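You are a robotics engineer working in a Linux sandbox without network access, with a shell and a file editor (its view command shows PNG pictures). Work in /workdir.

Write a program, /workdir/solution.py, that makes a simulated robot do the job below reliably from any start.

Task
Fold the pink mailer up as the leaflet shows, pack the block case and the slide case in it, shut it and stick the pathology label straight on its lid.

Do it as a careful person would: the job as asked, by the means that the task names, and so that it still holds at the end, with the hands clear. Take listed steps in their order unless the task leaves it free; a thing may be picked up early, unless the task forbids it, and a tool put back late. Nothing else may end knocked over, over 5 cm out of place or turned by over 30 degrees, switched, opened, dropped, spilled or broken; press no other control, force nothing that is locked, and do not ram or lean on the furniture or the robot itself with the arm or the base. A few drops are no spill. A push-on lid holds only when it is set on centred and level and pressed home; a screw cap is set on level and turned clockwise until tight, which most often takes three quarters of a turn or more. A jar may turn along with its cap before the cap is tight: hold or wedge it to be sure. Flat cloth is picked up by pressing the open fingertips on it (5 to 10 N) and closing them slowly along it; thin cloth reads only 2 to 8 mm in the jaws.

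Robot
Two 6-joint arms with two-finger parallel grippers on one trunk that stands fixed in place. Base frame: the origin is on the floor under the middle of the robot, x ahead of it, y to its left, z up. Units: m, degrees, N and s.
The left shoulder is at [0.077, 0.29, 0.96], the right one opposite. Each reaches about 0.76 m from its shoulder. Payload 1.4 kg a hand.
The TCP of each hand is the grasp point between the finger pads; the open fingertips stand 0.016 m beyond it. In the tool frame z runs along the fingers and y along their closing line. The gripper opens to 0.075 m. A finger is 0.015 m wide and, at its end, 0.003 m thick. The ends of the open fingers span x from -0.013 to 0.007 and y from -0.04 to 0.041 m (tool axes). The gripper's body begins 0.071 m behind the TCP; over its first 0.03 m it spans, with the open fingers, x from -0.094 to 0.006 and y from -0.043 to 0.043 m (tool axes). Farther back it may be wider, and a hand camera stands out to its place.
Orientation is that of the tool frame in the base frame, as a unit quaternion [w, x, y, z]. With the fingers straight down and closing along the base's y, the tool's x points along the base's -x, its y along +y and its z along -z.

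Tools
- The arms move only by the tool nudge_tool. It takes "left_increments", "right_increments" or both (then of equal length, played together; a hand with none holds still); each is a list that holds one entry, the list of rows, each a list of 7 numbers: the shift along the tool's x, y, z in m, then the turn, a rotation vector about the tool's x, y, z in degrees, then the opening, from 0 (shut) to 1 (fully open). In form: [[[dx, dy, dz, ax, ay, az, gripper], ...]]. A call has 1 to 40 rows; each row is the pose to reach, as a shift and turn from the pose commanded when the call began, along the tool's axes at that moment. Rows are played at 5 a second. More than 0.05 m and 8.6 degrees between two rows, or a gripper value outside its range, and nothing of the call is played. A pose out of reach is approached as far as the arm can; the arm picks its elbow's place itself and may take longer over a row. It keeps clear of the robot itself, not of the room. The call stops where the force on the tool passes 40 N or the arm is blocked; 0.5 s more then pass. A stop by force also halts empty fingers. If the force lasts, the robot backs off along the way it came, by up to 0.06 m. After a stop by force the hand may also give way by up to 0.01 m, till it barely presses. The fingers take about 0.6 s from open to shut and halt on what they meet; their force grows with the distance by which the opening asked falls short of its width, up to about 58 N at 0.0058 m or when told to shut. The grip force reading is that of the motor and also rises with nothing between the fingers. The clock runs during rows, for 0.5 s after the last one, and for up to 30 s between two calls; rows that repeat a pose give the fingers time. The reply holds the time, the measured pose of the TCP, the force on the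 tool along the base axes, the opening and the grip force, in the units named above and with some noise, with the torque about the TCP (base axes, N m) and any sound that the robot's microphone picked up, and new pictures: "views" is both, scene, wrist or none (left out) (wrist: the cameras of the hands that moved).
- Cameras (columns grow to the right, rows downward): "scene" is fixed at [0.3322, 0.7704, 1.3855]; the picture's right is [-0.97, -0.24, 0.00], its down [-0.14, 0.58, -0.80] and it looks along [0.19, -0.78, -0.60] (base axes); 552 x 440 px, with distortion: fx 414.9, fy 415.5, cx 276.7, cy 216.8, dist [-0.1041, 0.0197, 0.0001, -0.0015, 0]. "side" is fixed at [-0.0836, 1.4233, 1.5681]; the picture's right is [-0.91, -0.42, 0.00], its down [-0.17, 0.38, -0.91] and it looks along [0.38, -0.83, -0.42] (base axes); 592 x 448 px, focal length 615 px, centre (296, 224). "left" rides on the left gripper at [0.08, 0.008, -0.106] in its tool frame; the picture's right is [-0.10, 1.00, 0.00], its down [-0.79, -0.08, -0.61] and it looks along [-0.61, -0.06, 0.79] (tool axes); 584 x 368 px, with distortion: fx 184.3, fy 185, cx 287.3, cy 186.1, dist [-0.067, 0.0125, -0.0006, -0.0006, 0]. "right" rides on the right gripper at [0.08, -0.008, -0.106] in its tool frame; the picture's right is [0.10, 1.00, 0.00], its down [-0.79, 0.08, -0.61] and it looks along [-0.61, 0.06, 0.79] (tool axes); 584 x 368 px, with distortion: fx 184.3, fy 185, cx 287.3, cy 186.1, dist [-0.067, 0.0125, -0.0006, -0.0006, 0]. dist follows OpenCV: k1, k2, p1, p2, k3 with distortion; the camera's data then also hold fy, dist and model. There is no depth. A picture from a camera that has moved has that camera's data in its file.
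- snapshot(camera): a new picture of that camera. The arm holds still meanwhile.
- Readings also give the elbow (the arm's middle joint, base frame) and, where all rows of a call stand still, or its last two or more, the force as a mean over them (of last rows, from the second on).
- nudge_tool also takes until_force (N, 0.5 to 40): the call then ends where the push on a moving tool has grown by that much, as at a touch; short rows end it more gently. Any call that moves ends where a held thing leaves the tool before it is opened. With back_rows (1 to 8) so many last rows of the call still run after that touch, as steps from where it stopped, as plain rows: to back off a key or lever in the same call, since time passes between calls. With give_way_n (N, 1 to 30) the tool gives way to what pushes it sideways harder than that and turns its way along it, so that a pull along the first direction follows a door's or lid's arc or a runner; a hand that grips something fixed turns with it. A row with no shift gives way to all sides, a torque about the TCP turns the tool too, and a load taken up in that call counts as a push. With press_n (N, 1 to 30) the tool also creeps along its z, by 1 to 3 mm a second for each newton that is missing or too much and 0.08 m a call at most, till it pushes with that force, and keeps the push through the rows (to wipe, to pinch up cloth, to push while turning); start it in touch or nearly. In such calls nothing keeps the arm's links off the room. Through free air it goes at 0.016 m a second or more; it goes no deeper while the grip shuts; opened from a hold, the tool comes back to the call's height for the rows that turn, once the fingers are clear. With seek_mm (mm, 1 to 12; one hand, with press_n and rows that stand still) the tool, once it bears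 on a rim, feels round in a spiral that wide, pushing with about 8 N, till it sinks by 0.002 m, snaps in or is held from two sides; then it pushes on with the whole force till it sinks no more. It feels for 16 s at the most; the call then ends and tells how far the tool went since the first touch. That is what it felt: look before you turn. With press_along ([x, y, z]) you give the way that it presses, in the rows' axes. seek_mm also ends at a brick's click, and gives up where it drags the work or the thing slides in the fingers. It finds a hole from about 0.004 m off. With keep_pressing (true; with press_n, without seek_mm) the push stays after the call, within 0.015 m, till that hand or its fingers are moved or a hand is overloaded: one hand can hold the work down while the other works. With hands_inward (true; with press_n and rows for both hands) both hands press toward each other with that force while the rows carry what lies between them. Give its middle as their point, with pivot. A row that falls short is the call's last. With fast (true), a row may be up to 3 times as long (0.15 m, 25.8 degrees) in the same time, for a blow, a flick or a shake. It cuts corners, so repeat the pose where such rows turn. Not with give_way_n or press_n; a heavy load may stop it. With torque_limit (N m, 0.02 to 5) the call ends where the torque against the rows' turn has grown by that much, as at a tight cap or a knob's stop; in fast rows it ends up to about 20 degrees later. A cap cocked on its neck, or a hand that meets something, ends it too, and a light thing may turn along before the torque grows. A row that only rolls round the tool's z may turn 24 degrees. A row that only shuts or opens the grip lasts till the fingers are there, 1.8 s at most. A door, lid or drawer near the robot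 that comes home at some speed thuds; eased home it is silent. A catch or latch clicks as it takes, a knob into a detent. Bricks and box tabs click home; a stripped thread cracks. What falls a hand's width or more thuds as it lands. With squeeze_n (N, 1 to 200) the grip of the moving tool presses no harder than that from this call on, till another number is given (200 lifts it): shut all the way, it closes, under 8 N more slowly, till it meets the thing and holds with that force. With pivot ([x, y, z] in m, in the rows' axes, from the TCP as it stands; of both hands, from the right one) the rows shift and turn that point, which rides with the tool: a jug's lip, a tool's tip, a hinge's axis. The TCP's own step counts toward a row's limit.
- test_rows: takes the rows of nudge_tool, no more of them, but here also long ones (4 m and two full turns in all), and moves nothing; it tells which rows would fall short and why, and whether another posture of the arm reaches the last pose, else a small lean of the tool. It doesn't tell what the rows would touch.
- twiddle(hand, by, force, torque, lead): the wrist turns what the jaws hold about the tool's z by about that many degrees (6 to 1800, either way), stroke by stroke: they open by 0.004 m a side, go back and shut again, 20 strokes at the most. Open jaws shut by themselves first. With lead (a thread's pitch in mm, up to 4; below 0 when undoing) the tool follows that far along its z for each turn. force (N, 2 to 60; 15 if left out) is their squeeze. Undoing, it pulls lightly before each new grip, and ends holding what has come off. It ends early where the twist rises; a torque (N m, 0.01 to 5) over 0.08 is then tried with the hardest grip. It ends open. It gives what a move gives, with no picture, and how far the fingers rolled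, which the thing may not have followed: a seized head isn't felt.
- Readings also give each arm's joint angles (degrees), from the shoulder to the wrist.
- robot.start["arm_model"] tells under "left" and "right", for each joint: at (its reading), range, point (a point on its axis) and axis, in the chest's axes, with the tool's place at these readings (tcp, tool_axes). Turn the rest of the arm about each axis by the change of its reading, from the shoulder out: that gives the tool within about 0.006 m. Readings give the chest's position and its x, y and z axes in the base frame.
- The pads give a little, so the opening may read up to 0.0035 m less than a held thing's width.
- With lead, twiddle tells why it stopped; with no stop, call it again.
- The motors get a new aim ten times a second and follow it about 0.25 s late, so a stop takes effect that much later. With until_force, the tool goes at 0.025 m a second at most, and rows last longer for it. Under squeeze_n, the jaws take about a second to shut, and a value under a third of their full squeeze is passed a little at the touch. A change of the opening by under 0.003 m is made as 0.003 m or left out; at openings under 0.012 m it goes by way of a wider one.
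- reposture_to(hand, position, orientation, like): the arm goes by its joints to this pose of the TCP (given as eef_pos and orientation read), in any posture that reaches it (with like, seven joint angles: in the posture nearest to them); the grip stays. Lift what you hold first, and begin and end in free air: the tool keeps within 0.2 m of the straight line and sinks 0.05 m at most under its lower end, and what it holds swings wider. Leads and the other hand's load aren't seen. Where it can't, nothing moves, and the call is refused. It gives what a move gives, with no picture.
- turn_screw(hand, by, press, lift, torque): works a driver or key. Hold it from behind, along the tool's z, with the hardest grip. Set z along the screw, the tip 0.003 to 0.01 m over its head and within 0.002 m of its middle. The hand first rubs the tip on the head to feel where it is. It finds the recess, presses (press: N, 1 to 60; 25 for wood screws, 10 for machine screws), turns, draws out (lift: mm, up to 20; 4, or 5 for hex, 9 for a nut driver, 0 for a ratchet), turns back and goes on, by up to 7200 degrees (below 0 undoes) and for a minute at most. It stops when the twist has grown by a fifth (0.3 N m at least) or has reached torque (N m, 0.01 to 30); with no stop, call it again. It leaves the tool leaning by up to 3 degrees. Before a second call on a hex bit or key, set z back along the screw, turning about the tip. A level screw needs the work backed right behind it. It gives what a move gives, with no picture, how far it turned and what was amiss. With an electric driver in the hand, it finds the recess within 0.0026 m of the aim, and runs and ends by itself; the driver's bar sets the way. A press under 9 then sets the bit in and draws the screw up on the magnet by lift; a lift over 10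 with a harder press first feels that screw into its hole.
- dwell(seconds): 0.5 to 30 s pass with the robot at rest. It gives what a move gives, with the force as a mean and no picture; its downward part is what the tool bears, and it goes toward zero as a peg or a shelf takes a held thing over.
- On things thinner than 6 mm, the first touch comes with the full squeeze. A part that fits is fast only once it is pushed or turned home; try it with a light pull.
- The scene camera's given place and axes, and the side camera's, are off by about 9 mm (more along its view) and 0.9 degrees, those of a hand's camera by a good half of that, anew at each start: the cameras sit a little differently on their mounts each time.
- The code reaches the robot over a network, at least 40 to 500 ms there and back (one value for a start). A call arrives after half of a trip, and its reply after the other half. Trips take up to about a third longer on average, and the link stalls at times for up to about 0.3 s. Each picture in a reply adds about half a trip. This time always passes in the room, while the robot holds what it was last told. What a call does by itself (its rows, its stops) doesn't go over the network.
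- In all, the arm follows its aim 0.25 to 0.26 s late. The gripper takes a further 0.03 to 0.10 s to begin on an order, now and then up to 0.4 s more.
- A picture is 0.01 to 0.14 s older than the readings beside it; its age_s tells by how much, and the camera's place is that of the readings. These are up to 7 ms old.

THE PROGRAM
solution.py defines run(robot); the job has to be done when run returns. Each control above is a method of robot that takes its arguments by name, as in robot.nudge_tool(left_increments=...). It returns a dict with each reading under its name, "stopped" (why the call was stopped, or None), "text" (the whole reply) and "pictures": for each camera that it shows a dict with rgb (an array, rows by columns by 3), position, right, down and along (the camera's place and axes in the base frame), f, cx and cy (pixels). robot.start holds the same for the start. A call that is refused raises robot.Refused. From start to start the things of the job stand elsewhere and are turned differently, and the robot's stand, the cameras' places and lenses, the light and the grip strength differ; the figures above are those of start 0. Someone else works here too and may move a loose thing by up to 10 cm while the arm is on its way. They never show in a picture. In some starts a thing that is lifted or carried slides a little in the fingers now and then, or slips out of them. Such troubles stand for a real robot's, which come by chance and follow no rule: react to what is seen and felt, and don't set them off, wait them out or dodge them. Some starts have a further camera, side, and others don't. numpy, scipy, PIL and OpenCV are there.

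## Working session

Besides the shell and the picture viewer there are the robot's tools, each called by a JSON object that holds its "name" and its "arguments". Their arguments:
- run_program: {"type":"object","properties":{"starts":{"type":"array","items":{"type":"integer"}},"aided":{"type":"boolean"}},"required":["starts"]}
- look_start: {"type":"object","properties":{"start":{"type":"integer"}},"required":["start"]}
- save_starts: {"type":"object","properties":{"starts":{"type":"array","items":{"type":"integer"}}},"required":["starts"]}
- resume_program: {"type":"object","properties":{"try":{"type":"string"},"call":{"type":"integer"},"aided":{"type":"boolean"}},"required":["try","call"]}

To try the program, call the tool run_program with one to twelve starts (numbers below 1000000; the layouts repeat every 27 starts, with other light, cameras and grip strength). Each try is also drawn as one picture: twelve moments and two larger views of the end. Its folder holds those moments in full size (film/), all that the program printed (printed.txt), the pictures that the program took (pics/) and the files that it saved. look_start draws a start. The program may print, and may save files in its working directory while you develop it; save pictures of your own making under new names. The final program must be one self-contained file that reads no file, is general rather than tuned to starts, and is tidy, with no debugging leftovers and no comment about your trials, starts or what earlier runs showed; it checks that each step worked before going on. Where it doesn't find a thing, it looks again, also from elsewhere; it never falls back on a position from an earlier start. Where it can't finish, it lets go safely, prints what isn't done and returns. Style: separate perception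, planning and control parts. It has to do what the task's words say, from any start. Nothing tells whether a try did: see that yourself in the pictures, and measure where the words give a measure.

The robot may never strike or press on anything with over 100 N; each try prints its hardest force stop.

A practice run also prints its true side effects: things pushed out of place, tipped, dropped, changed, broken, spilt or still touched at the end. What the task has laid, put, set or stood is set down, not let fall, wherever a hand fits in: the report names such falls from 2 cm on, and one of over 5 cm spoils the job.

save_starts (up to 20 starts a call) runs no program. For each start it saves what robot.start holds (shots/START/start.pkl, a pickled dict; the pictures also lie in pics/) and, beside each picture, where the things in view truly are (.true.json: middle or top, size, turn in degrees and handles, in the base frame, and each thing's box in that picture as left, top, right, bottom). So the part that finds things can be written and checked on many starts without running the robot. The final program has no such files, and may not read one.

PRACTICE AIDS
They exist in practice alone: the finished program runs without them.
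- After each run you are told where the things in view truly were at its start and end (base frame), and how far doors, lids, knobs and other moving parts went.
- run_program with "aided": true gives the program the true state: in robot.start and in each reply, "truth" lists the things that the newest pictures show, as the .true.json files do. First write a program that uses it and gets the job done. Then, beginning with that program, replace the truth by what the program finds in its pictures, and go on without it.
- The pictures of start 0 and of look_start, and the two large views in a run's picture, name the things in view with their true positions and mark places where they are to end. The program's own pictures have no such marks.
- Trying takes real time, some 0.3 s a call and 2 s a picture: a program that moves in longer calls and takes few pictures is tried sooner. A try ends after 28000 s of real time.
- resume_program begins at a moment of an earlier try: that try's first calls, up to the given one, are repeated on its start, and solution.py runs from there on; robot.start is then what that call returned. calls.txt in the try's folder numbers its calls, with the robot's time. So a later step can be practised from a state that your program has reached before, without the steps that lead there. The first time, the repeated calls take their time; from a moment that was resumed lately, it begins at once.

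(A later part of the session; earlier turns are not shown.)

View /workdir/v/m0.png

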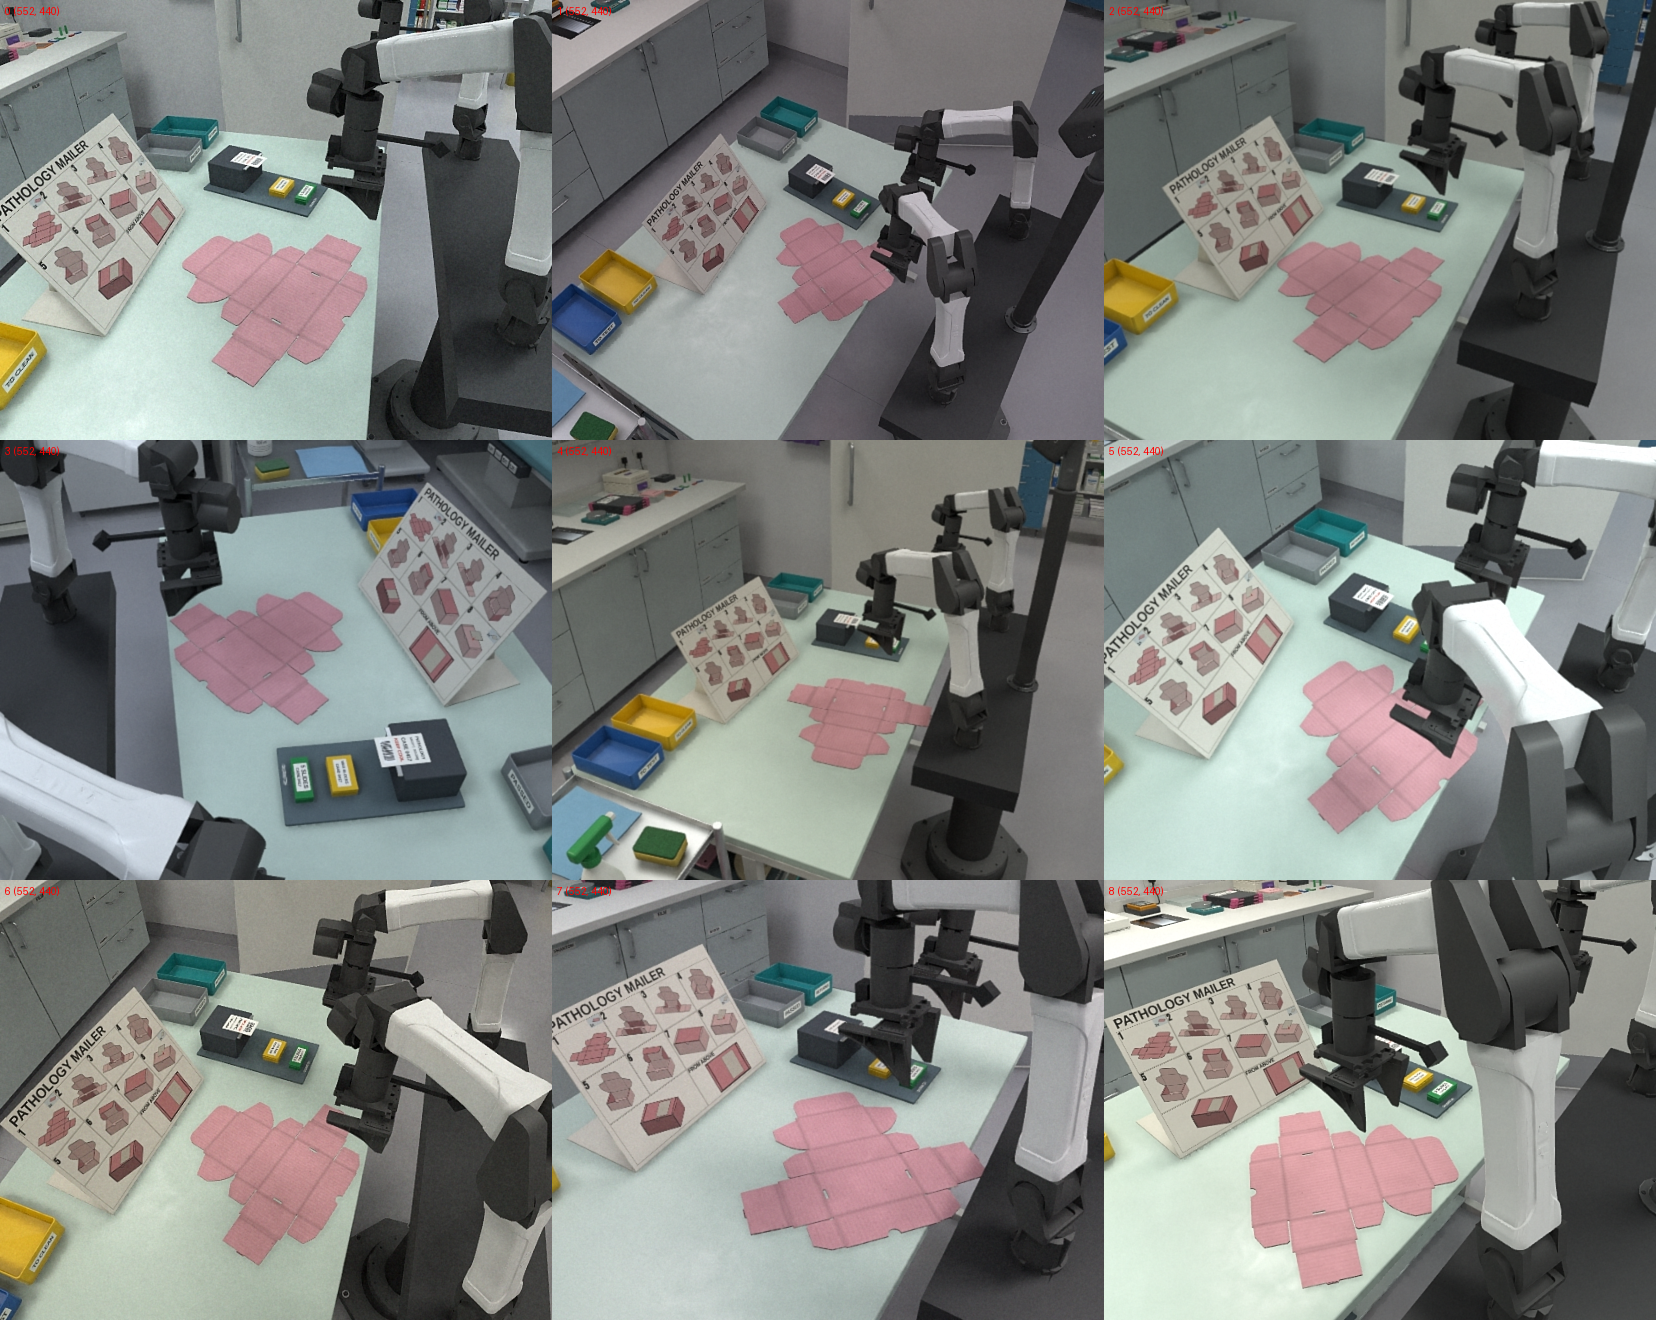

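View /workdir/v/m1.png

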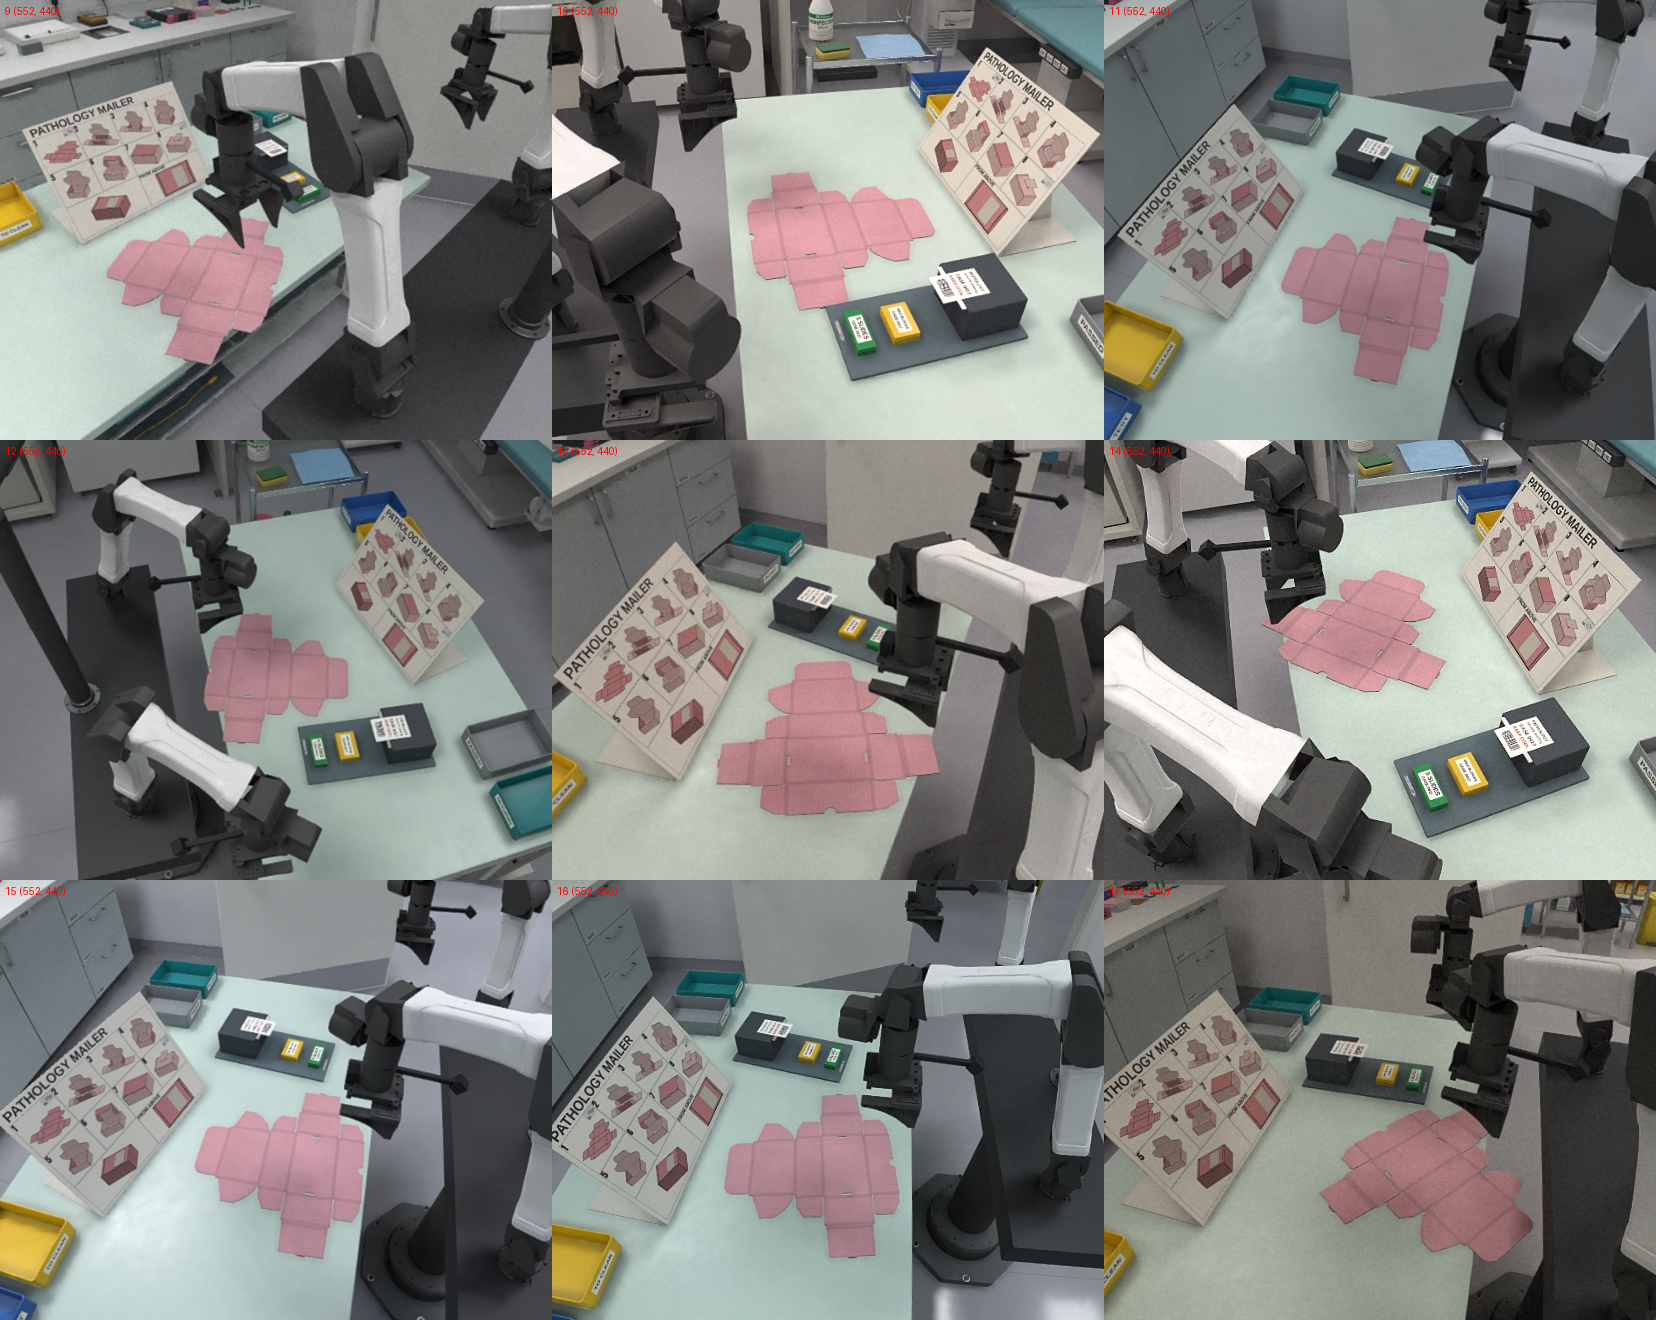

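View /workdir/v/m2.png

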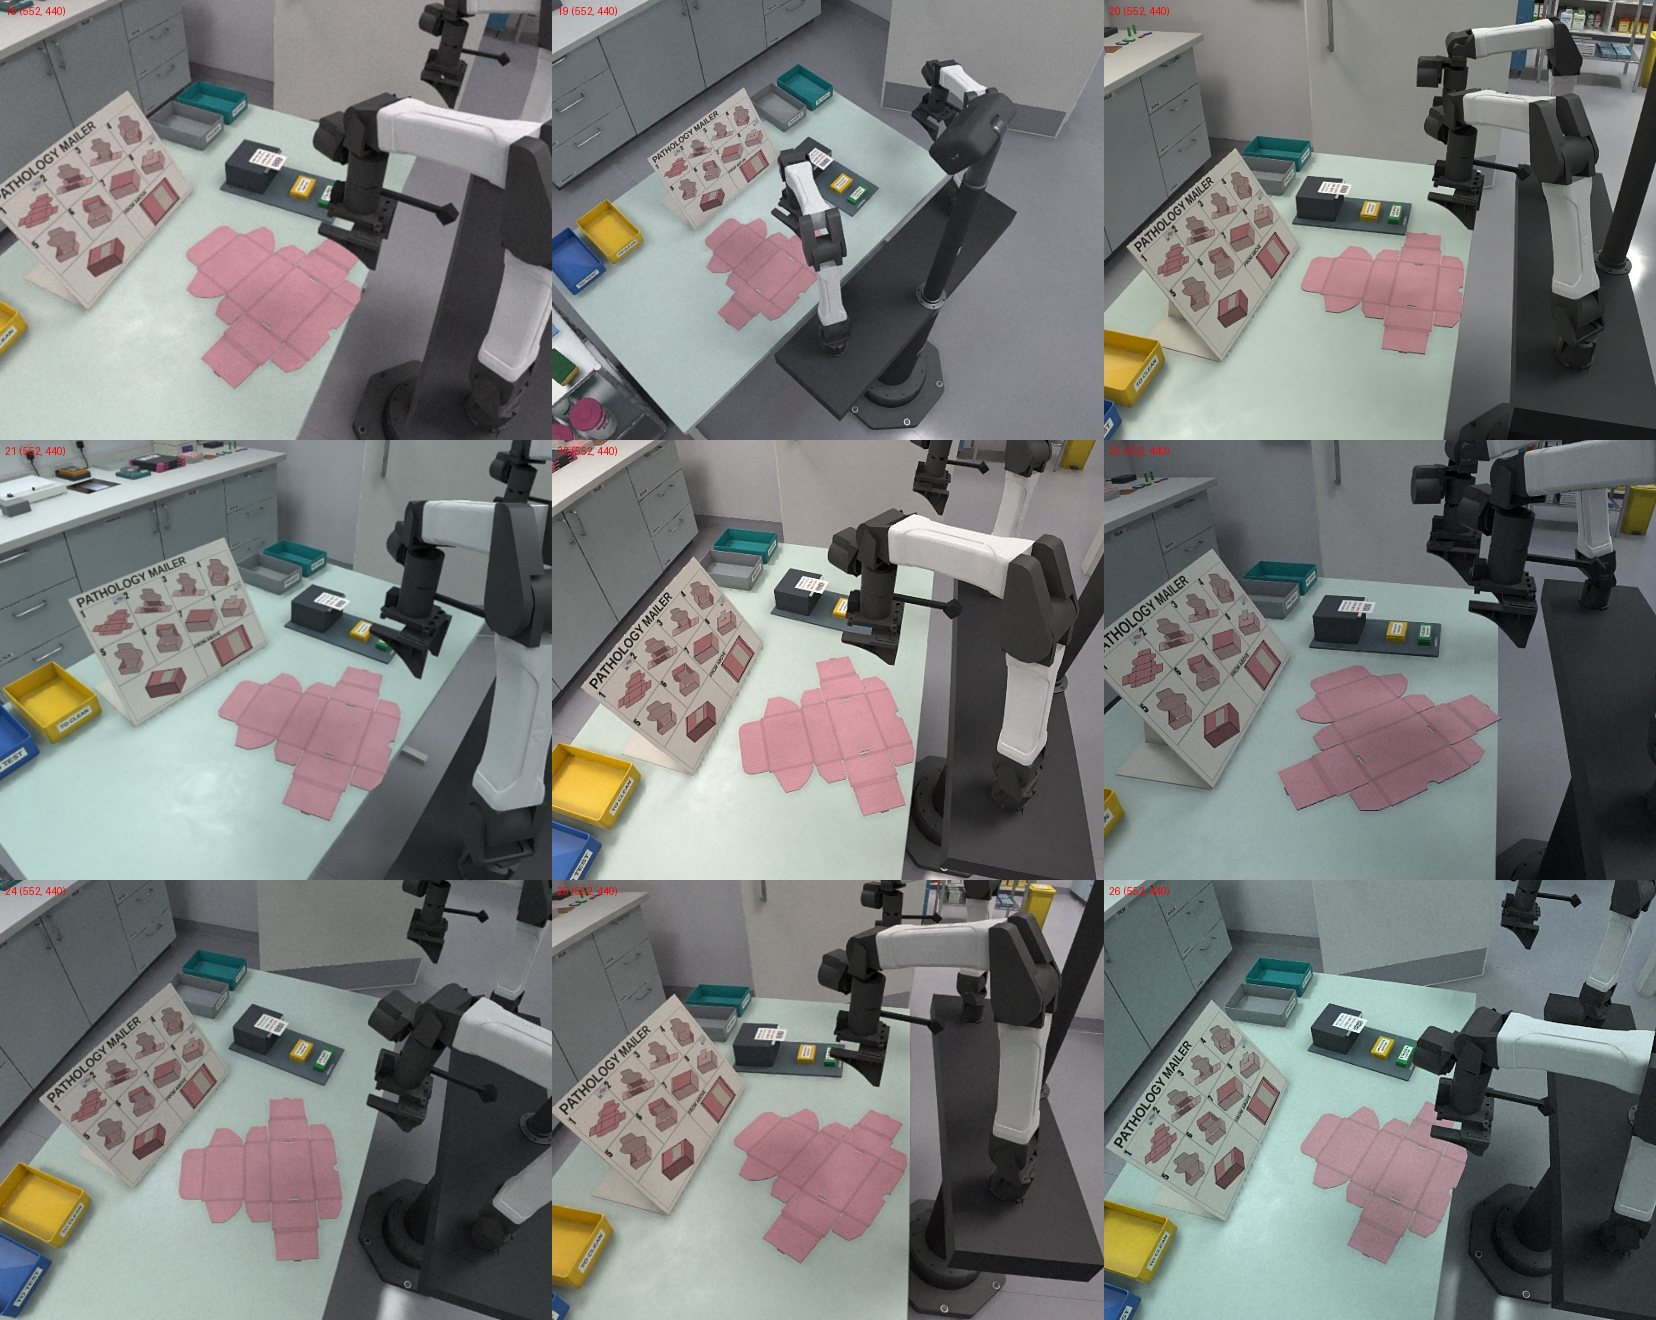

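```bash
mkdir -p /workdir/dev; cd /workdir; cat > dev/base0.py <<'E'
import numpy as np, pickle, time
from scipy.spatial.transform import Rotation as Rot, Slerp
from PIL import Image
np.set_printoptions(precision=4, suppress=True, linewidth=160)
def quat2R(q): return Rot.from_quat([q[1],q[2],q[3],q[0]]).as_matrix()
def T(R,p):
    M=np.eye(4); M[:3,:3]=R; M[:3,3]=p; return M
DOWN=np.diag([-1.,1,-1])
def Rz(a): return Rot.from_euler('z',a,degrees=True).as_matrix()
def Ry(a): return Rot.from_euler('y',a,degrees=True).as_matrix()
def Rx(a): return Rot.from_euler('x',a,degrees=True).as_matrix()
class Ctl:
    def __init__(s,robot):
        s.r=robot; s.last=robot.start; s.log=[]
        s.cmd={h:s.meas(h) for h in('left','right')}
        s.grip={h:1.0 for h in('left','right')}
    def meas(s,h): return T(quat2R(s.last[h+'_orientation']),s.last[h+'_eef_pos'])
    def rows(s,h,goals,grip,step=0.03,ang=7):
        cur=s.cmd[h]; out=[]
        for g in goals:
            rv=Rot.from_matrix(cur[:3,:3].T@g[:3,:3]).as_rotvec()
            n=max(1,int(np.ceil(max(np.linalg.norm(g[:3,3]-cur[:3,3])/step,np.degrees(np.linalg.norm(rv))/ang))))
            for i in range(1,n+1):
                out.append(T(cur[:3,:3]@Rot.from_rotvec(rv*i/n).as_matrix(),cur[:3,3]+(g[:3,3]-cur[:3,3])*i/n))
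            cur=g
        return out
    def move(s,h,goals,grip=None,step=0.03,ang=7,hold=0,**kw):
        if grip is not None: s.grip[h]=grip
        ps=s.rows(h,goals,grip,step,ang); ps+= [ps[-1]]*hold
        while ps:
            ch,ps=ps[:40],ps[40:]
            inv=np.linalg.inv(s.cmd[h]); rows=[]
            for p in ch:
                d=inv@p
                rows.append([*map(float,d[:3,3]),*map(float,Rot.from_matrix(d[:3,:3]).as_rotvec(degrees=True)),s.grip[h]])
            k=dict(kw)
            if ps: k.pop('views',None)
            s.last=s.r.nudge_tool(**{h+'_increments':[rows]},**k)
            s.cmd[h]=ch[-1]; s.log.append(s.last)
            if s.last['stopped']:
                print('STOP',s.last['stopped']); break
        return s.last
    def save(s): pickle.dump(s.log,open('log.pkl','wb'))
E
cat > dev/e1.py <<'E'
def run(robot):
    c=Ctl(robot)
    print(robot.start.keys()); print(robot.start.get('truth'))
    h='left'
    r=c.move(h,[T(Ry(-35)@DOWN,[0.50,0.20,1.0])],views='both'); print(r['text']); print(r.keys())
    r=c.move(h,[T(Ry(-35)@DOWN,[0.60,0.20,0.97])],views='wrist'); print(r['text'])
    r=c.move(h,[T(Ry(-50)@DOWN,[0.65,0.20,0.99])],views='wrist'); print(r['text'])
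    r=c.move(h,[T(Ry(-50)@DOWN,[0.65,0.12,0.99])],views='wrist'); print(r['text'])
    r=c.move(h,[T(Ry(-50)@DOWN,[0.65,0.28,0.99])],views='wrist'); print(r['text'])
    r=c.move(h,[T(Ry(0)@DOWN,[0.48,0.19,0.9])],views='both'); print(r['text'])
    r=c.move(h,[T(Ry(20)@DOWN,[0.52,0.19,0.9])],views='both'); print(r['text'])
    c.save()
E
cat dev/base0.py dev/e1.py > solution.py
```

```text
(no output)
```

{"name": "run_program", "arguments": {"starts": [0], "aided": true}}

```text
start 0: the program ran to its end; ended at 13 s after 7 calls; force stops 0; side effects: none; picture: runs/003_start0/film.png
truly, at the start (base frame, m): pink mailer middle [0.431, 0.192, 0.741], turned -110.0 degrees; block case middle [0.547, -0.183, 0.758], turned -102.0 degrees; pink mailer inside top [0.434, 0.191, 0.743], turned -110.0 degrees; slide case middle [0.477, -0.168, 0.757], turned -102.0 degrees; pathology label middle [0.646, -0.204, 0.823], turned -102.0 degrees; pink mailer right front ear middle [0.318, 0.125, 0.741], turned to -0.0 degrees (shut 90.0, open 0.0); pink mailer front wall middle [0.353, 0.221, 0.741], turned to 0.0 degrees (shut 90.0, open 0.0); pink mailer right outer wall middle [0.39, 0.085, 0.741], turned to -0.0 degrees (shut 90.0, open 0.0); pink mailer right wall top middle [0.378, 0.052, 0.741], turned to -0.0 degrees (shut 90.0, open 0.0); pink mailer right inner wall middle [0.366, 0.02, 0.741], turned to -0.0 degrees (shut 90.0, open 0.0); pink mailer right back ear middle [0.471, 0.068, 0.741], turned to 0.0 degrees (shut 90.0, open 0.0); pink mailer left front ear middle [0.39, 0.317, 0.741], turned to -0.0 degrees (shut 90.0, open 0.0); pink mailer back wall middle [0.509, 0.163, 0.741], turned to -0.0 degrees (shut 90.0, open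 0.0); pink mailer left outer wall middle [0.471, 0.3, 0.741], turned to -0.0 degrees (shut 90.0, open 0.0); pink mailer right lid wing middle [0.551, 0.046, 0.741], turned to 0.0 degrees (shut 90.0, open 0.0); pink mailer left wall top middle [0.483, 0.333, 0.741], turned to -0.0 degrees (shut 90.0, open 0.0)
truly, at the end (base frame, m): pink mailer middle [0.431, 0.192, 0.741], turned -110.0 degrees; block case middle [0.547, -0.183, 0.758], turned -102.0 degrees; pink mailer inside top [0.434, 0.191, 0.743], turned -110.0 degrees; slide case middle [0.477, -0.168, 0.757], turned -102.0 degrees; pathology label middle [0.646, -0.204, 0.823], turned -102.0 degrees; pink mailer back wall middle [0.509, 0.163, 0.741], turned to -0.0 degrees (shut 90.0, open 0.0); pink mailer left back ear middle [0.543, 0.26, 0.741], turned to 0.0 degrees (shut 90.0, open 0.0); pink mailer left outer wall middle [0.471, 0.3, 0.741], turned to -0.0 degrees (shut 90.0, open 0.0); pink mailer lid middle [0.585, 0.135, 0.741], turned to -0.0 degrees (shut 90.0, open 0.0); pink mailer right back ear middle [0.471, 0.068, 0.741], turned to 0.0 degrees (shut 90.0, open 0.0); pink mailer left lid wing middle [0.618, 0.224, 0.741], turned to 0.0 degrees (shut 90.0, open 0.0); pink mailer front wall middle [0.353, 0.221, 0.741], turned to 0.0 degrees (shut 90.0, open 0.0); pink mailer left wall top middle [0.483, 0.333, 0.741], turned to -0.0 degrees (shut 90.0, open 0.0); pink mailer right outer wall middle [0.39, 0.085, 0.741], turned to -0.0 degrees (shut 90.0, open 0.0); pink mailer left front ear middle [0.39, 0.317, 0.741], turned to -0.0 degrees (shut 90.0, open 0.0); pink mailer right lid wing middle [0.551, 0.046, 0.741], turned to 0.0 degrees (shut 90.0, open 0.0)
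truly, parts that move: pink mailer right front ear turns from 90 (shut) to 0 (open) degrees: -0 at the start, -0 to -0 on the way, -0 at the end; pink mailer front wall turns from 90 (shut) to 0 (open) degrees: 0 at the start, 0 to 0 on the way, 0 at the end; pink mailer right outer wall turns from 90 (shut) to 0 (open) degrees: -0 at the start, -0 to -0 on the way, -0 at the end; pink mailer right wall top turns from 90 (shut) to 0 (open) degrees: -0 at the start, -0 to -0 on the way, -0 at the end; pink mailer right inner wall turns from 90 (shut) to 0 (open) degrees: -0 at the start, -0 to -0 on the way, -0 at the end; pink mailer right back ear turns from 90 (shut) to 0 (open) degrees: 0 at the start, 0 to 0 on the way, 0 at the end; pink mailer left front ear turns from 90 (shut) to 0 (open) degrees: -0 at the start, -0 to -0 on the way, -0 at the end; pink mailer back wall turns from 90 (shut) to 0 (open) degrees: -0 at the start, -0 to -0 on the way, -0 at the end
, 1.0]]
time: 8.9
left_eef_pos: [0.6489, 0.2799, 0.9735]
left_orientation: [0.405, -0.012, 0.914, 0.008]
left_ft_force: [3.1, -0.1, 0.2]
left_ft_torque: [-0.04, 0.03, 0.0]
left_grip_width: 0.0749
left_grip_force: 0.1
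left_joint angles: [2.7, 39.8, 0.0, 62.8, 29.7, 93.3, 2.7]
left_elbow: [0.2488, 0.2912, 1.1631]
right_eef_pos: [0.2638, -0.4605, 1.0155]
right_orientation: [-0.002, 0.004, 1.0, -0.005]
right_ft_force: [-0.3, 0.3, 0.1]
right_ft_torque: [0.02, -0.01, 0.02]
right_grip_width: 0.0749
right_grip_force: 0.1
right_joint angles: [-32.6, 5.4, 0.0, 90.9, 83.6, 90.6, -32.2]
right_elbow: [0.0979, -0.324, 1.2231]
left joints allow a turn about the tool's z of: [120.0, -110.0]
chest position: [0.0001, 0.0002, 0.9598]
chest axes: [[1.0, 0.0, 0.0], [0.0, 1.0, 0.0], [0.0, 0.0, 1.0]]
time: 11.5
left_eef_pos: [0.4819, 0.1928, 0.9046]
left_orientation: [0.007, 0.001, 1.0, 0.003]
left_ft_force: [-3.6, 0.3, -1.3]
left_ft_torque: [0.03, -0.03, 0.0]
left_grip_width: 0.0749
left_grip_force: 0.1
left_joint angles: [13.1, 50.5, 0.0, 49.3, 79.6, 90.5, 13.0]
left_elbow: [0.2779, 0.2489, 1.1279]
right_eef_pos: [0.2638, -0.4605, 1.0155]
right_orientation: [-0.002, 0.004, 1.0, -0.005]
right_ft_force: [-1.1, 0.0, 1.1]
right_ft_torque: [0.01, 0.01, 0.01]
right_grip_width: 0.0749
right_grip_force: 0.1
right_joint angles: [-32.6, 5.4, 0.0, 90.9, 83.6, 90.6, -32.2]
right_elbow: [0.0979, -0.324, 1.2231]
left joints allow a turn about the tool's z of: [130.0, -100.0]
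chest position: [0.0001, 0.0002, 0.9598]
chest axes: [[1.0, 0.0, 0.0], [0.0, 1.0, 0.0], [0.0, 0.0, 1.0]]
time: 12.7
left_eef_pos: [0.4906, 0.19, 0.9052]
left_orientation: [-0.004, 0.0, 1.0, 0.002]
left_ft_force: [-3.9, 0.5, -0.5]
left_ft_torque: [-0.01, -0.02, -0.01]
left_grip_width: 0.0749
left_grip_force: 0.1
left_joint angles: [13.1, 56.6, 0.0, 38.1, 85.8, 90.1, 13.1]
left_elbow: [0.2939, 0.246, 1.1048]
left hand out of reach, approached as far as the arm can: row 1 (row 1: joint 4 at its end (1 is at the shoulder); short by 0.009 m and 4.0 degrees)
right_eef_pos: [0.2638, -0.4605, 1.0155]
right_orientation: [-0.002, 0.004, 1.0, -0.005]
right_ft_force: [0.3, -0.4, -0.3]
right_ft_torque: [-0.01, 0.0, 0.01]
right_grip_width: 0.0749
right_grip_force: 0.1
right_joint angles: [-32.6, 5.4, 0.0, 90.9, 83.6, 90.6, -32.2]
right_elbow: [0.0979, -0.324, 1.2231]
left joints allow a turn about the tool's z of: [130.0, -100.0]
chest position: [0.0001, 0.0002, 0.9598]
chest axes: [[1.0, 0.0, 0.0], [0.0, 1.0, 0.0], [0.0, 0.0, 1.0]]
```

```bash
cd /workdir; ls -R runs/003_start0; cat runs/003_start0/calls.txt; head -c 6000 runs/003_start0/printed.txt
```

```text
runs/003_start0:
calls.txt
film
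film.png
log.pkl
pics
printed.txt
solution.py

runs/003_start0/film:
00_0s.png
01_0s.png
02_2s.png
03_2s.png
04_9s.png
05_9s.png
06_12s.png
07_12s.png
08_13s.png
09_13s.png
10_13s.png
11_13s.png

runs/003_start0/pics:
000_left.json
000_left.png
000_right.json
000_right.png
000_scene.json
000_scene.png
000_side.json
000_side.png
001_left.json
001_left.png
001_scene.json
001_scene.png
002_left.json
002_left.png
003_left.json
003_left.png
004_left.json
004_left.png
005_left.json
005_left.png
007_left.json
007_left.png
007_scene.json
007_scene.png
008_left.json
008_left.png
008_scene.json
008_scene.png
1 2.1 s nudge_tool
2 3.9 s nudge_tool
3 5.3 s nudge_tool
4 6.8 s nudge_tool
5 8.9 s nudge_tool
6 11.5 s nudge_tool
7 12.7 s nudge_tool
dict_keys(['stopped', 'text', 'time', 'left_eef_pos', 'left_orientation', 'left_ft_force', 'left_ft_torque', 'left_grip_width', 'left_grip_force', 'left_joint angles', 'left_elbow', 'right_eef_pos', 'right_orientation', 'right_ft_force', 'right_ft_torque', 'right_grip_width', 'right_grip_force', 'right_joint angles', 'right_elbow', 'chest position', 'chest axes', 'truth', 'pictures', 'arm_model'])
[{'name': 'pink mailer', 'centre': [0.431, 0.192, 0.741], 'size': [0.166, 0.103, 0.003], 'yaw': -110.0, 'tilt': 0, 'foot_top_z': [0.74, 0.743]}, {'name': 'block case', 'centre': [0.547, -0.183, 0.758], 'size': [0.072, 0.046, 0.02], 'yaw': -102.0, 'tilt': 0, 'foot_top_z': [0.748, 0.768]}, {'name': 'pink mailer inside', 'top': [0.434, 0.191, 0.743], 'size': [0.122, 0.076], 'yaw': -110.0}, {'name': 'slide case', 'centre': [0.477, -0.168, 0.757], 'size': [0.084, 0.032, 0.018], 'yaw': -102.0, 'tilt': 0, 'foot_top_z': [0.748, 0.766]}, {'name': 'pathology label', 'centre': [0.646, -0.204, 0.823], 'size': [0.06, 0.085, 0.0], 'yaw': -102.0, 'tilt': 0, 'foot_top_z':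 [0.822, 0.824]}, {'name': 'pink mailer right front ear', 'centre': [0.318, 0.125, 0.741], 'handles': [[0.316, 0.108, 0.741]], 'moves': 'turns', 'axis': [-0.94, 0.35, 0.0], 'pivot': [0.324, 0.147, 0.741], 'now': -0.0, 'shut_open': [90.0, 0.0]}, {'name': 'pink mailer front wall', 'centre': [0.353, 0.221, 0.741], 'moves': 'turns', 'axis': [0.35, 0.94, 0.0], 'pivot': [0.382, 0.21, 0.741], 'now': 0.0, 'shut_open': [90.0, 0.0]}, {'name': 'pink mailer right outer wall', 'centre': [0.39, 0.085, 0.741], 'moves': 'turns', 'axis': [-0.94, 0.35, 0.0], 'pivot': [0.401, 0.114, 0.741], 'now': -0.0, 'shut_open': [90.0, 0.0]}, {'name': 'pink mailer right wall top', 'centre': [0.378, 0.052, 0.741], 'moves': 'turns', 'axis': [-0.94, 0.35, 0.0], 'pivot': [0.379, 0.055, 0.741], 'now': -0.0, 'shut_open': [90.0, 0.0]}, {'name': 'pink mailer right inner wall', 'centre': [0.366, 0.02, 0.741], 'handles': [[0.358, -0.002, 0.741]], 'moves': 'turns', 'axis': [-0.94, 0.35, 0.0], 'pivot': [0.377, 0.049, 0.741], 'now': -0.0, 'shut_open': [90.0, 0.0]}, {'name': 'pink mailer right back ear', 'centre': [0.471, 0.068, 0.741], 'handles': [[0.462, 0.053, 0.741]], 'moves': 'turns', 'axis': [-0.94, 0.35, 0.0], 'pivot': [0.481, 0.088, 0.741], 'now': 0.0, 'shut_open': [90.0, 0.0]}, {'name': 'pink mailer left front ear', 'centre': [0.39, 0.317, 0.741], 'handles': [[0.4, 0.331, 0.741]], 'moves': 'turns', 'axis': [0.94, -0.35, 0.0], 'pivot': [0.38, 0.296, 0.741], 'now': -0.0, 'shut_open': [90.0, 0.0]}, {'name': 'pink mailer back wall', 'centre': [0.509, 0.163, 0.741], 'moves': 'turns', 'axis': [-0.35, -0.94, 0.0], 'pivot': [0.479, 0.174, 0.741], 'now': -0.0, 'shut_open': [90.0, 0.0]}, {'name': 'pink mailer left outer wall', 'centre': [0.471, 0.3, 0.741], 'moves': 'turns', 'axis': [0.94, -0.35, 0.0], 'pivot': [0.46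, 0.27, 0.741], 'now': -0.0, 'shut_open': [90.0, 0.0]}, {'name': 'pink mailer right lid wing', 'centre': [0.551, 0.046, 0.741], 'handles': [[0.552, 0.021, 0.741]], 'moves': 'turns', 'axis': [-0.94, 0.35, 0.0], 'pivot': [0.558, 0.068, 0.741], 'now': 0.0, 'shut_open': [90.0, 0.0]}, {'name': 'pink mailer left wall top', 'centre': [0.483, 0.333, 0.741], 'moves': 'turns', 'axis': [0.94, -0.35, 0.0], 'pivot': [0.482, 0.329, 0.741], 'now': -0.0, 'shut_open': [90.0, 0.0]}]
time: 2.1
left_eef_pos: [0.4819, 0.2003, 0.9943]
left_orientation: [0.279, -0.004, 0.96, -0.003]
left_ft_force: [-1.2, -0.1, -1.3]
left_ft_torque: [0.0, 0.05, 0.0]
left_grip_width: 0.0749
left_grip_force: 0.1
left_joint angles: [15.0, 15.8, 0.0, 86.3, 46.4, 97.7, 13.3]
left_elbow: [0.1488, 0.2759, 1.214]
right_eef_pos: [0.2638, -0.4605, 1.0155]
right_orientation: [-0.002, 0.004, 1.0, -0.005]
right_ft_force: [0.6, 0.3, -0.3]
right_ft_torque: [0.05, -0.03, 0.01]
right_grip_width: 0.0749
right_grip_force: 0.0
right_joint angles: [-32.6, 5.4, 0.0, 90.9, 83.6, 90.6, -32.2]
right_elbow: [0.0979, -0.324, 1.2231]
left joints allow a turn about the tool's z of: [130.0, -110.0]
chest position: [0.0001, 0.0002, 0.9598]
chest axes: [[1.0, 0.0, 0.0], [0.0, 1.0, 0.0], [0.0, 0.0, 1.0]]
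dict_keys(['stopped', 'text', 'time', 'left_eef_pos', 'left_orientation', 'left_ft_force', 'left_ft_torque', 'left_grip_width', 'left_grip_force', 'left_joint angles', 'left_elbow', 'right_eef_pos', 'right_orientation', 'right_ft_force', 'right_ft_torque', 'right_grip_width', 'right_grip_force', 'right_joint angles', 'right_elbow', "left joints allow a turn about the tool's z of", 'chest position', 'chest axes', 'truth', 'pictures'])
time: 3.9
left_eef_pos: [0.5993, 0.1953, 0.9761]
left_orientation: [0.315, -0.004, 0.949, -0.001]
left_ft_force: [-2.6, 0.7, -1.9]
left_ft_torque: [0.01, 0.01, 0.02]
left_grip_width: 0.0749
left_grip_force: 0.1
left_joint angles: [12.4, 41.0, 0.0, 54.5, 48.5, 97.5, 10.5]
left_elbow: [0.249, 0.2579, 1.1591]
right_eef_pos: [0.2638, -0.4605, 1.0155]
right_orientation: [-0.002, 0.004, 1.0, -0.005]
right_ft_force: [0.3, 0.4, -0.4]
right_ft_torque: [-0.02, 0.0, 0.02]
right_grip_width: 0.0749
right_grip_force: 0.0
right_joint angles: [-32.6, 5.4, 0.0, 90.9, 83.6, 90.6, -32.2]
right_elbow: [0.0979, -0.324, 1.2231]
left joints allow a turn about the tool's z of: [130.0, -110.0]
chest position: [0.0001, 0.0002, 0.9598]
chest axes: [[1.0, 0.0, -0.0001], [0.0, 1.0, 0.0], [0.0001, 0.0, 1.0]]
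time: 5.3
left_eef_pos: [0.6437, 0.1949, 0.9902]
left_orientation: [0.408, -0.001, 0.913, -0.009]
left_ft_force: [2.4, -0.5, 0.2]
left_ft_torque: [-0.01, 0.01, 0.0]
left_grip_width: 0.0749
left_grip_force: 0.0
left_joint angles: [11.8, 41.2, 0.0, 57.0, 34.1, 97.8, 8.3]
left_elbow: [0.2501, 0.2598, 1.159]
right_eef_pos: [0.2638, -0.4605, 1.0155]
right_orientation: [-0.002, 0.004, 1.0, -0.005]
right_ft_force: [0.6, 0.5, 0.3]
right_ft_torque: [0.0, -0.01, 0.01]
right_grip_width: 0.0749
right_grip_force: 0.0
right_joint angles: [-32.6, 5.4, 0.0, 90.9, 83.6, 90.6, -32.2]
right_elbow: [0.0979, -0.324, 1.2231]
left joints allow a turn about the tool's z
```

View /workdir/runs/003_start0/film.png

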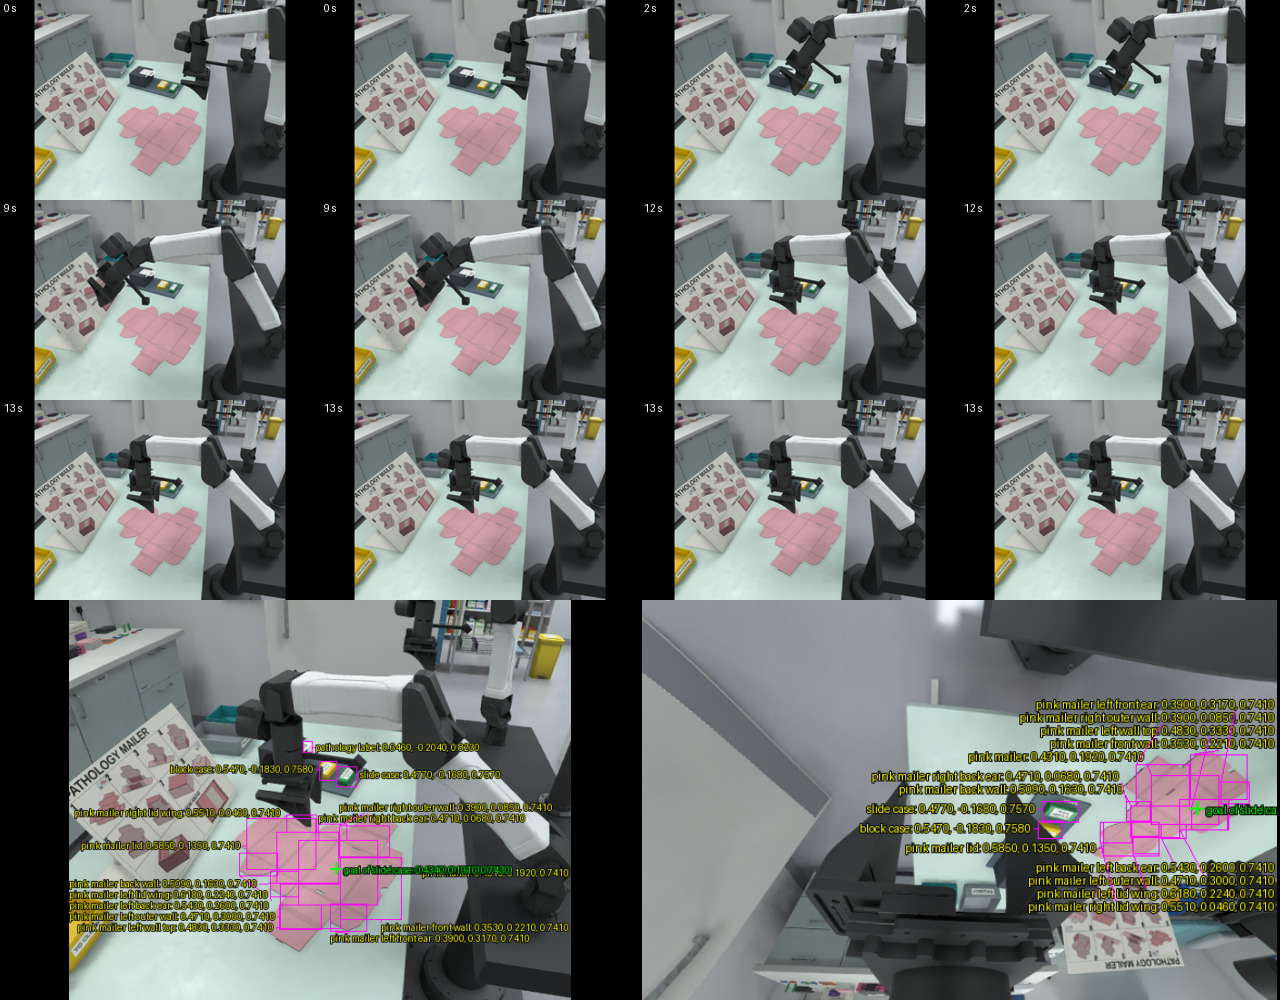

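```bash
cd /workdir; python3 - <<'E'
from PIL import Image
W=Image.new('RGB',(584*3,368*4))
for i,n in enumerate(['001','002','003','004','005','007']):
    im=Image.open(f'runs/003_start0/pics/{n}_left.png').convert('RGB').rotate(180)
    W.paste(im.resize((876,552),Image.LANCZOS).crop((0,62,876,552)),((i%2)*876,(i//2)*490))
W.save('v/a.png')
E
```

```text
(no output)
```

View /workdir/v/a.png

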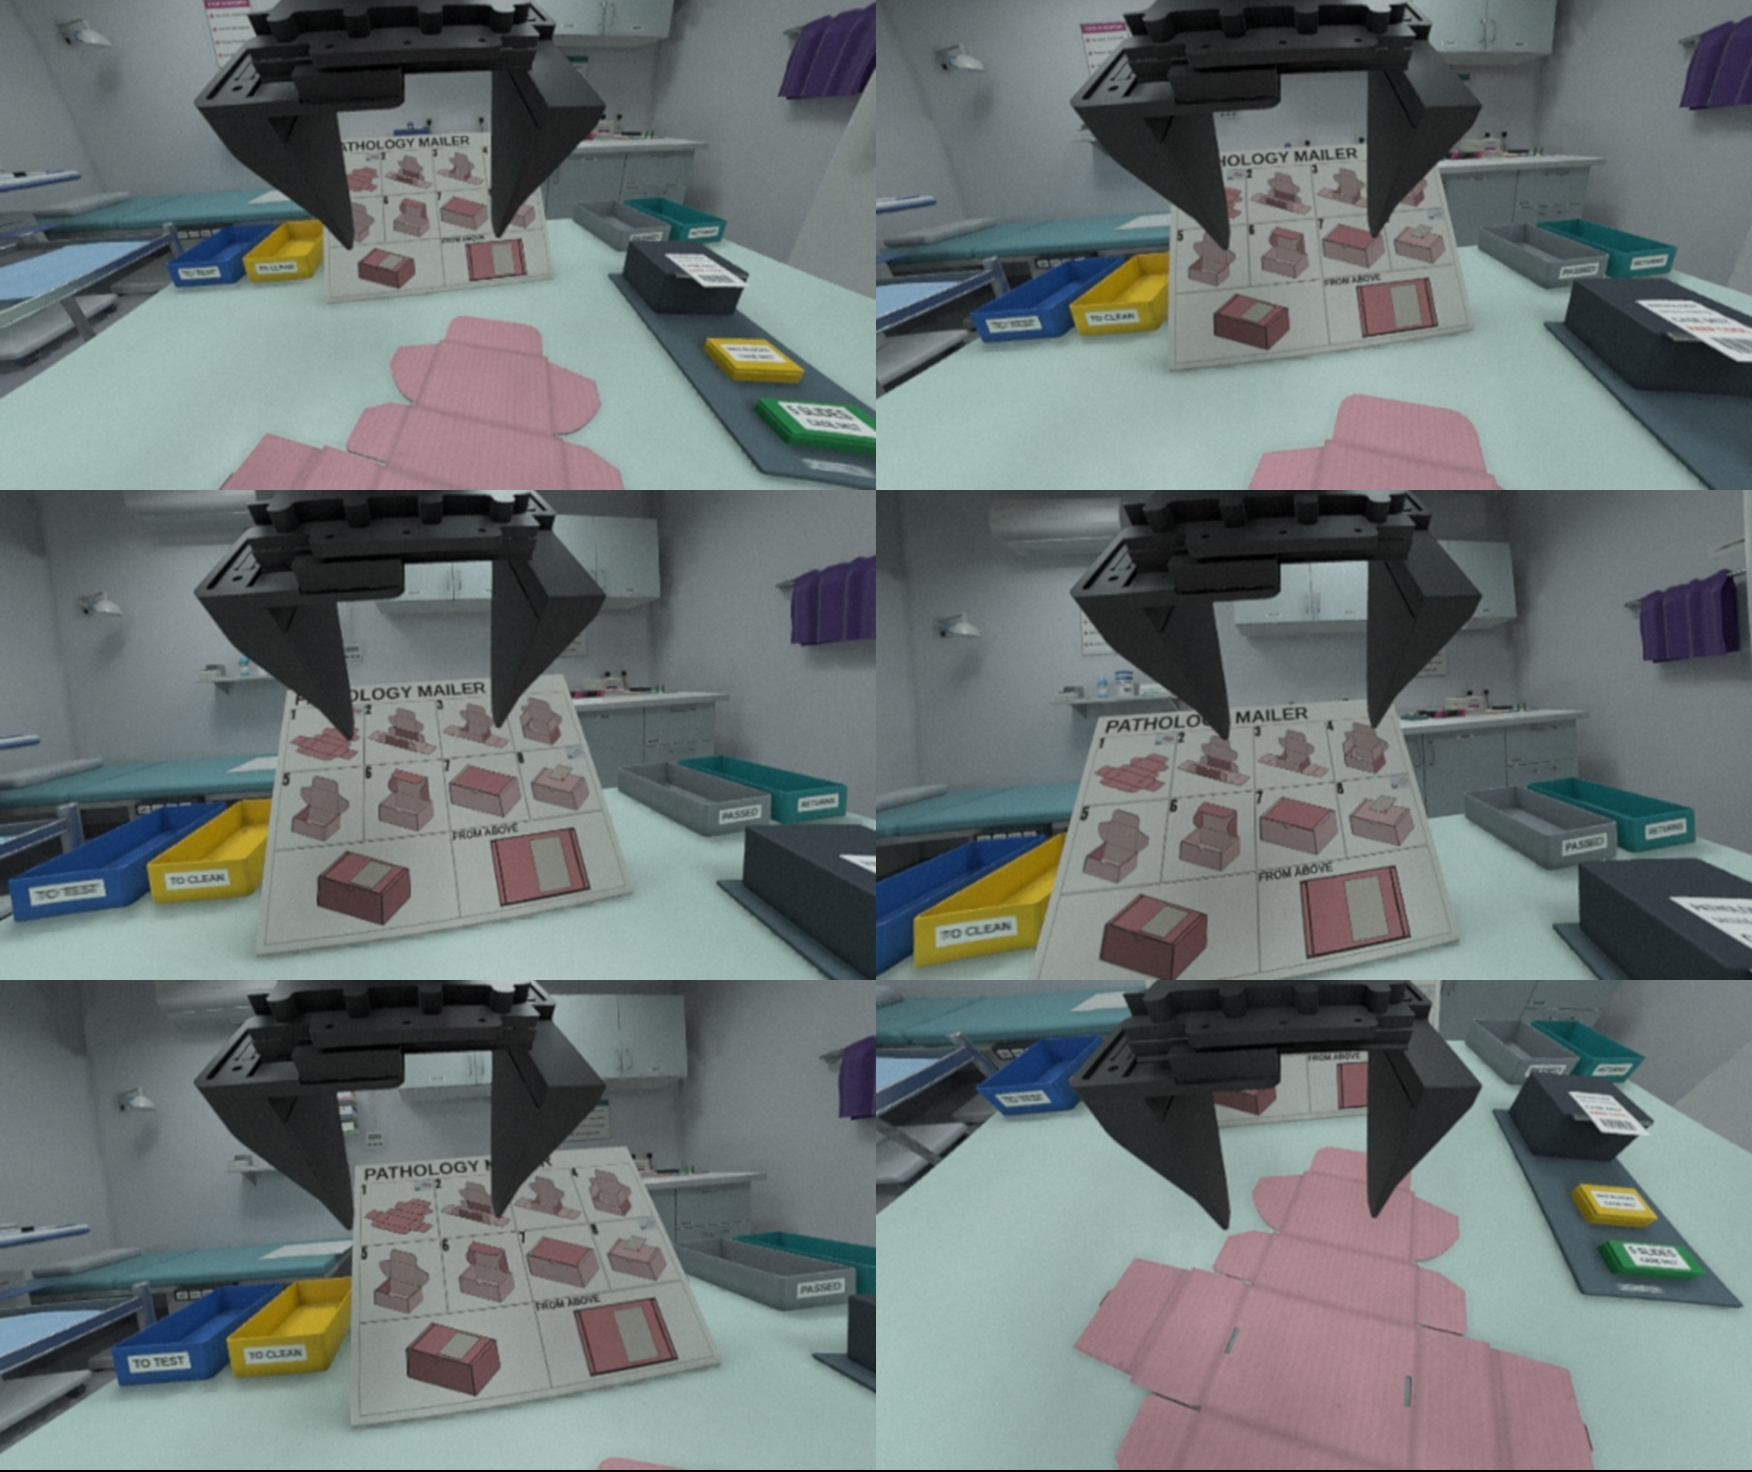

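```bash
cd /workdir; cat > dev/sr.py <<'E'
import cv2, numpy as np, json, glob
def load(p):
    im=cv2.imread(p); j=json.load(open(p.replace('.png','.json')))
    K=np.array([[j['f'],0,j['cx']],[0,j.get('fy',j['f']),j['cy']],[0,0,1]]); d=np.array(j.get('dist',[0]*5),float)
    S=3; K2=K.copy(); K2[:2]*=S
    m1,m2=cv2.initUndistortRectifyMap(K,d,None,K2,(im.shape[1]*S,im.shape[0]*S),cv2.CV_32FC1)
    return cv2.remap(im,m1,m2,cv2.INTER_LANCZOS4)
ref=load('shots/21/pics/000_scene.png'); cv2.imwrite('v/a.png',ref[200:950,100:900])
E
python3 dev/sr.py
```

```text
(no output)
```

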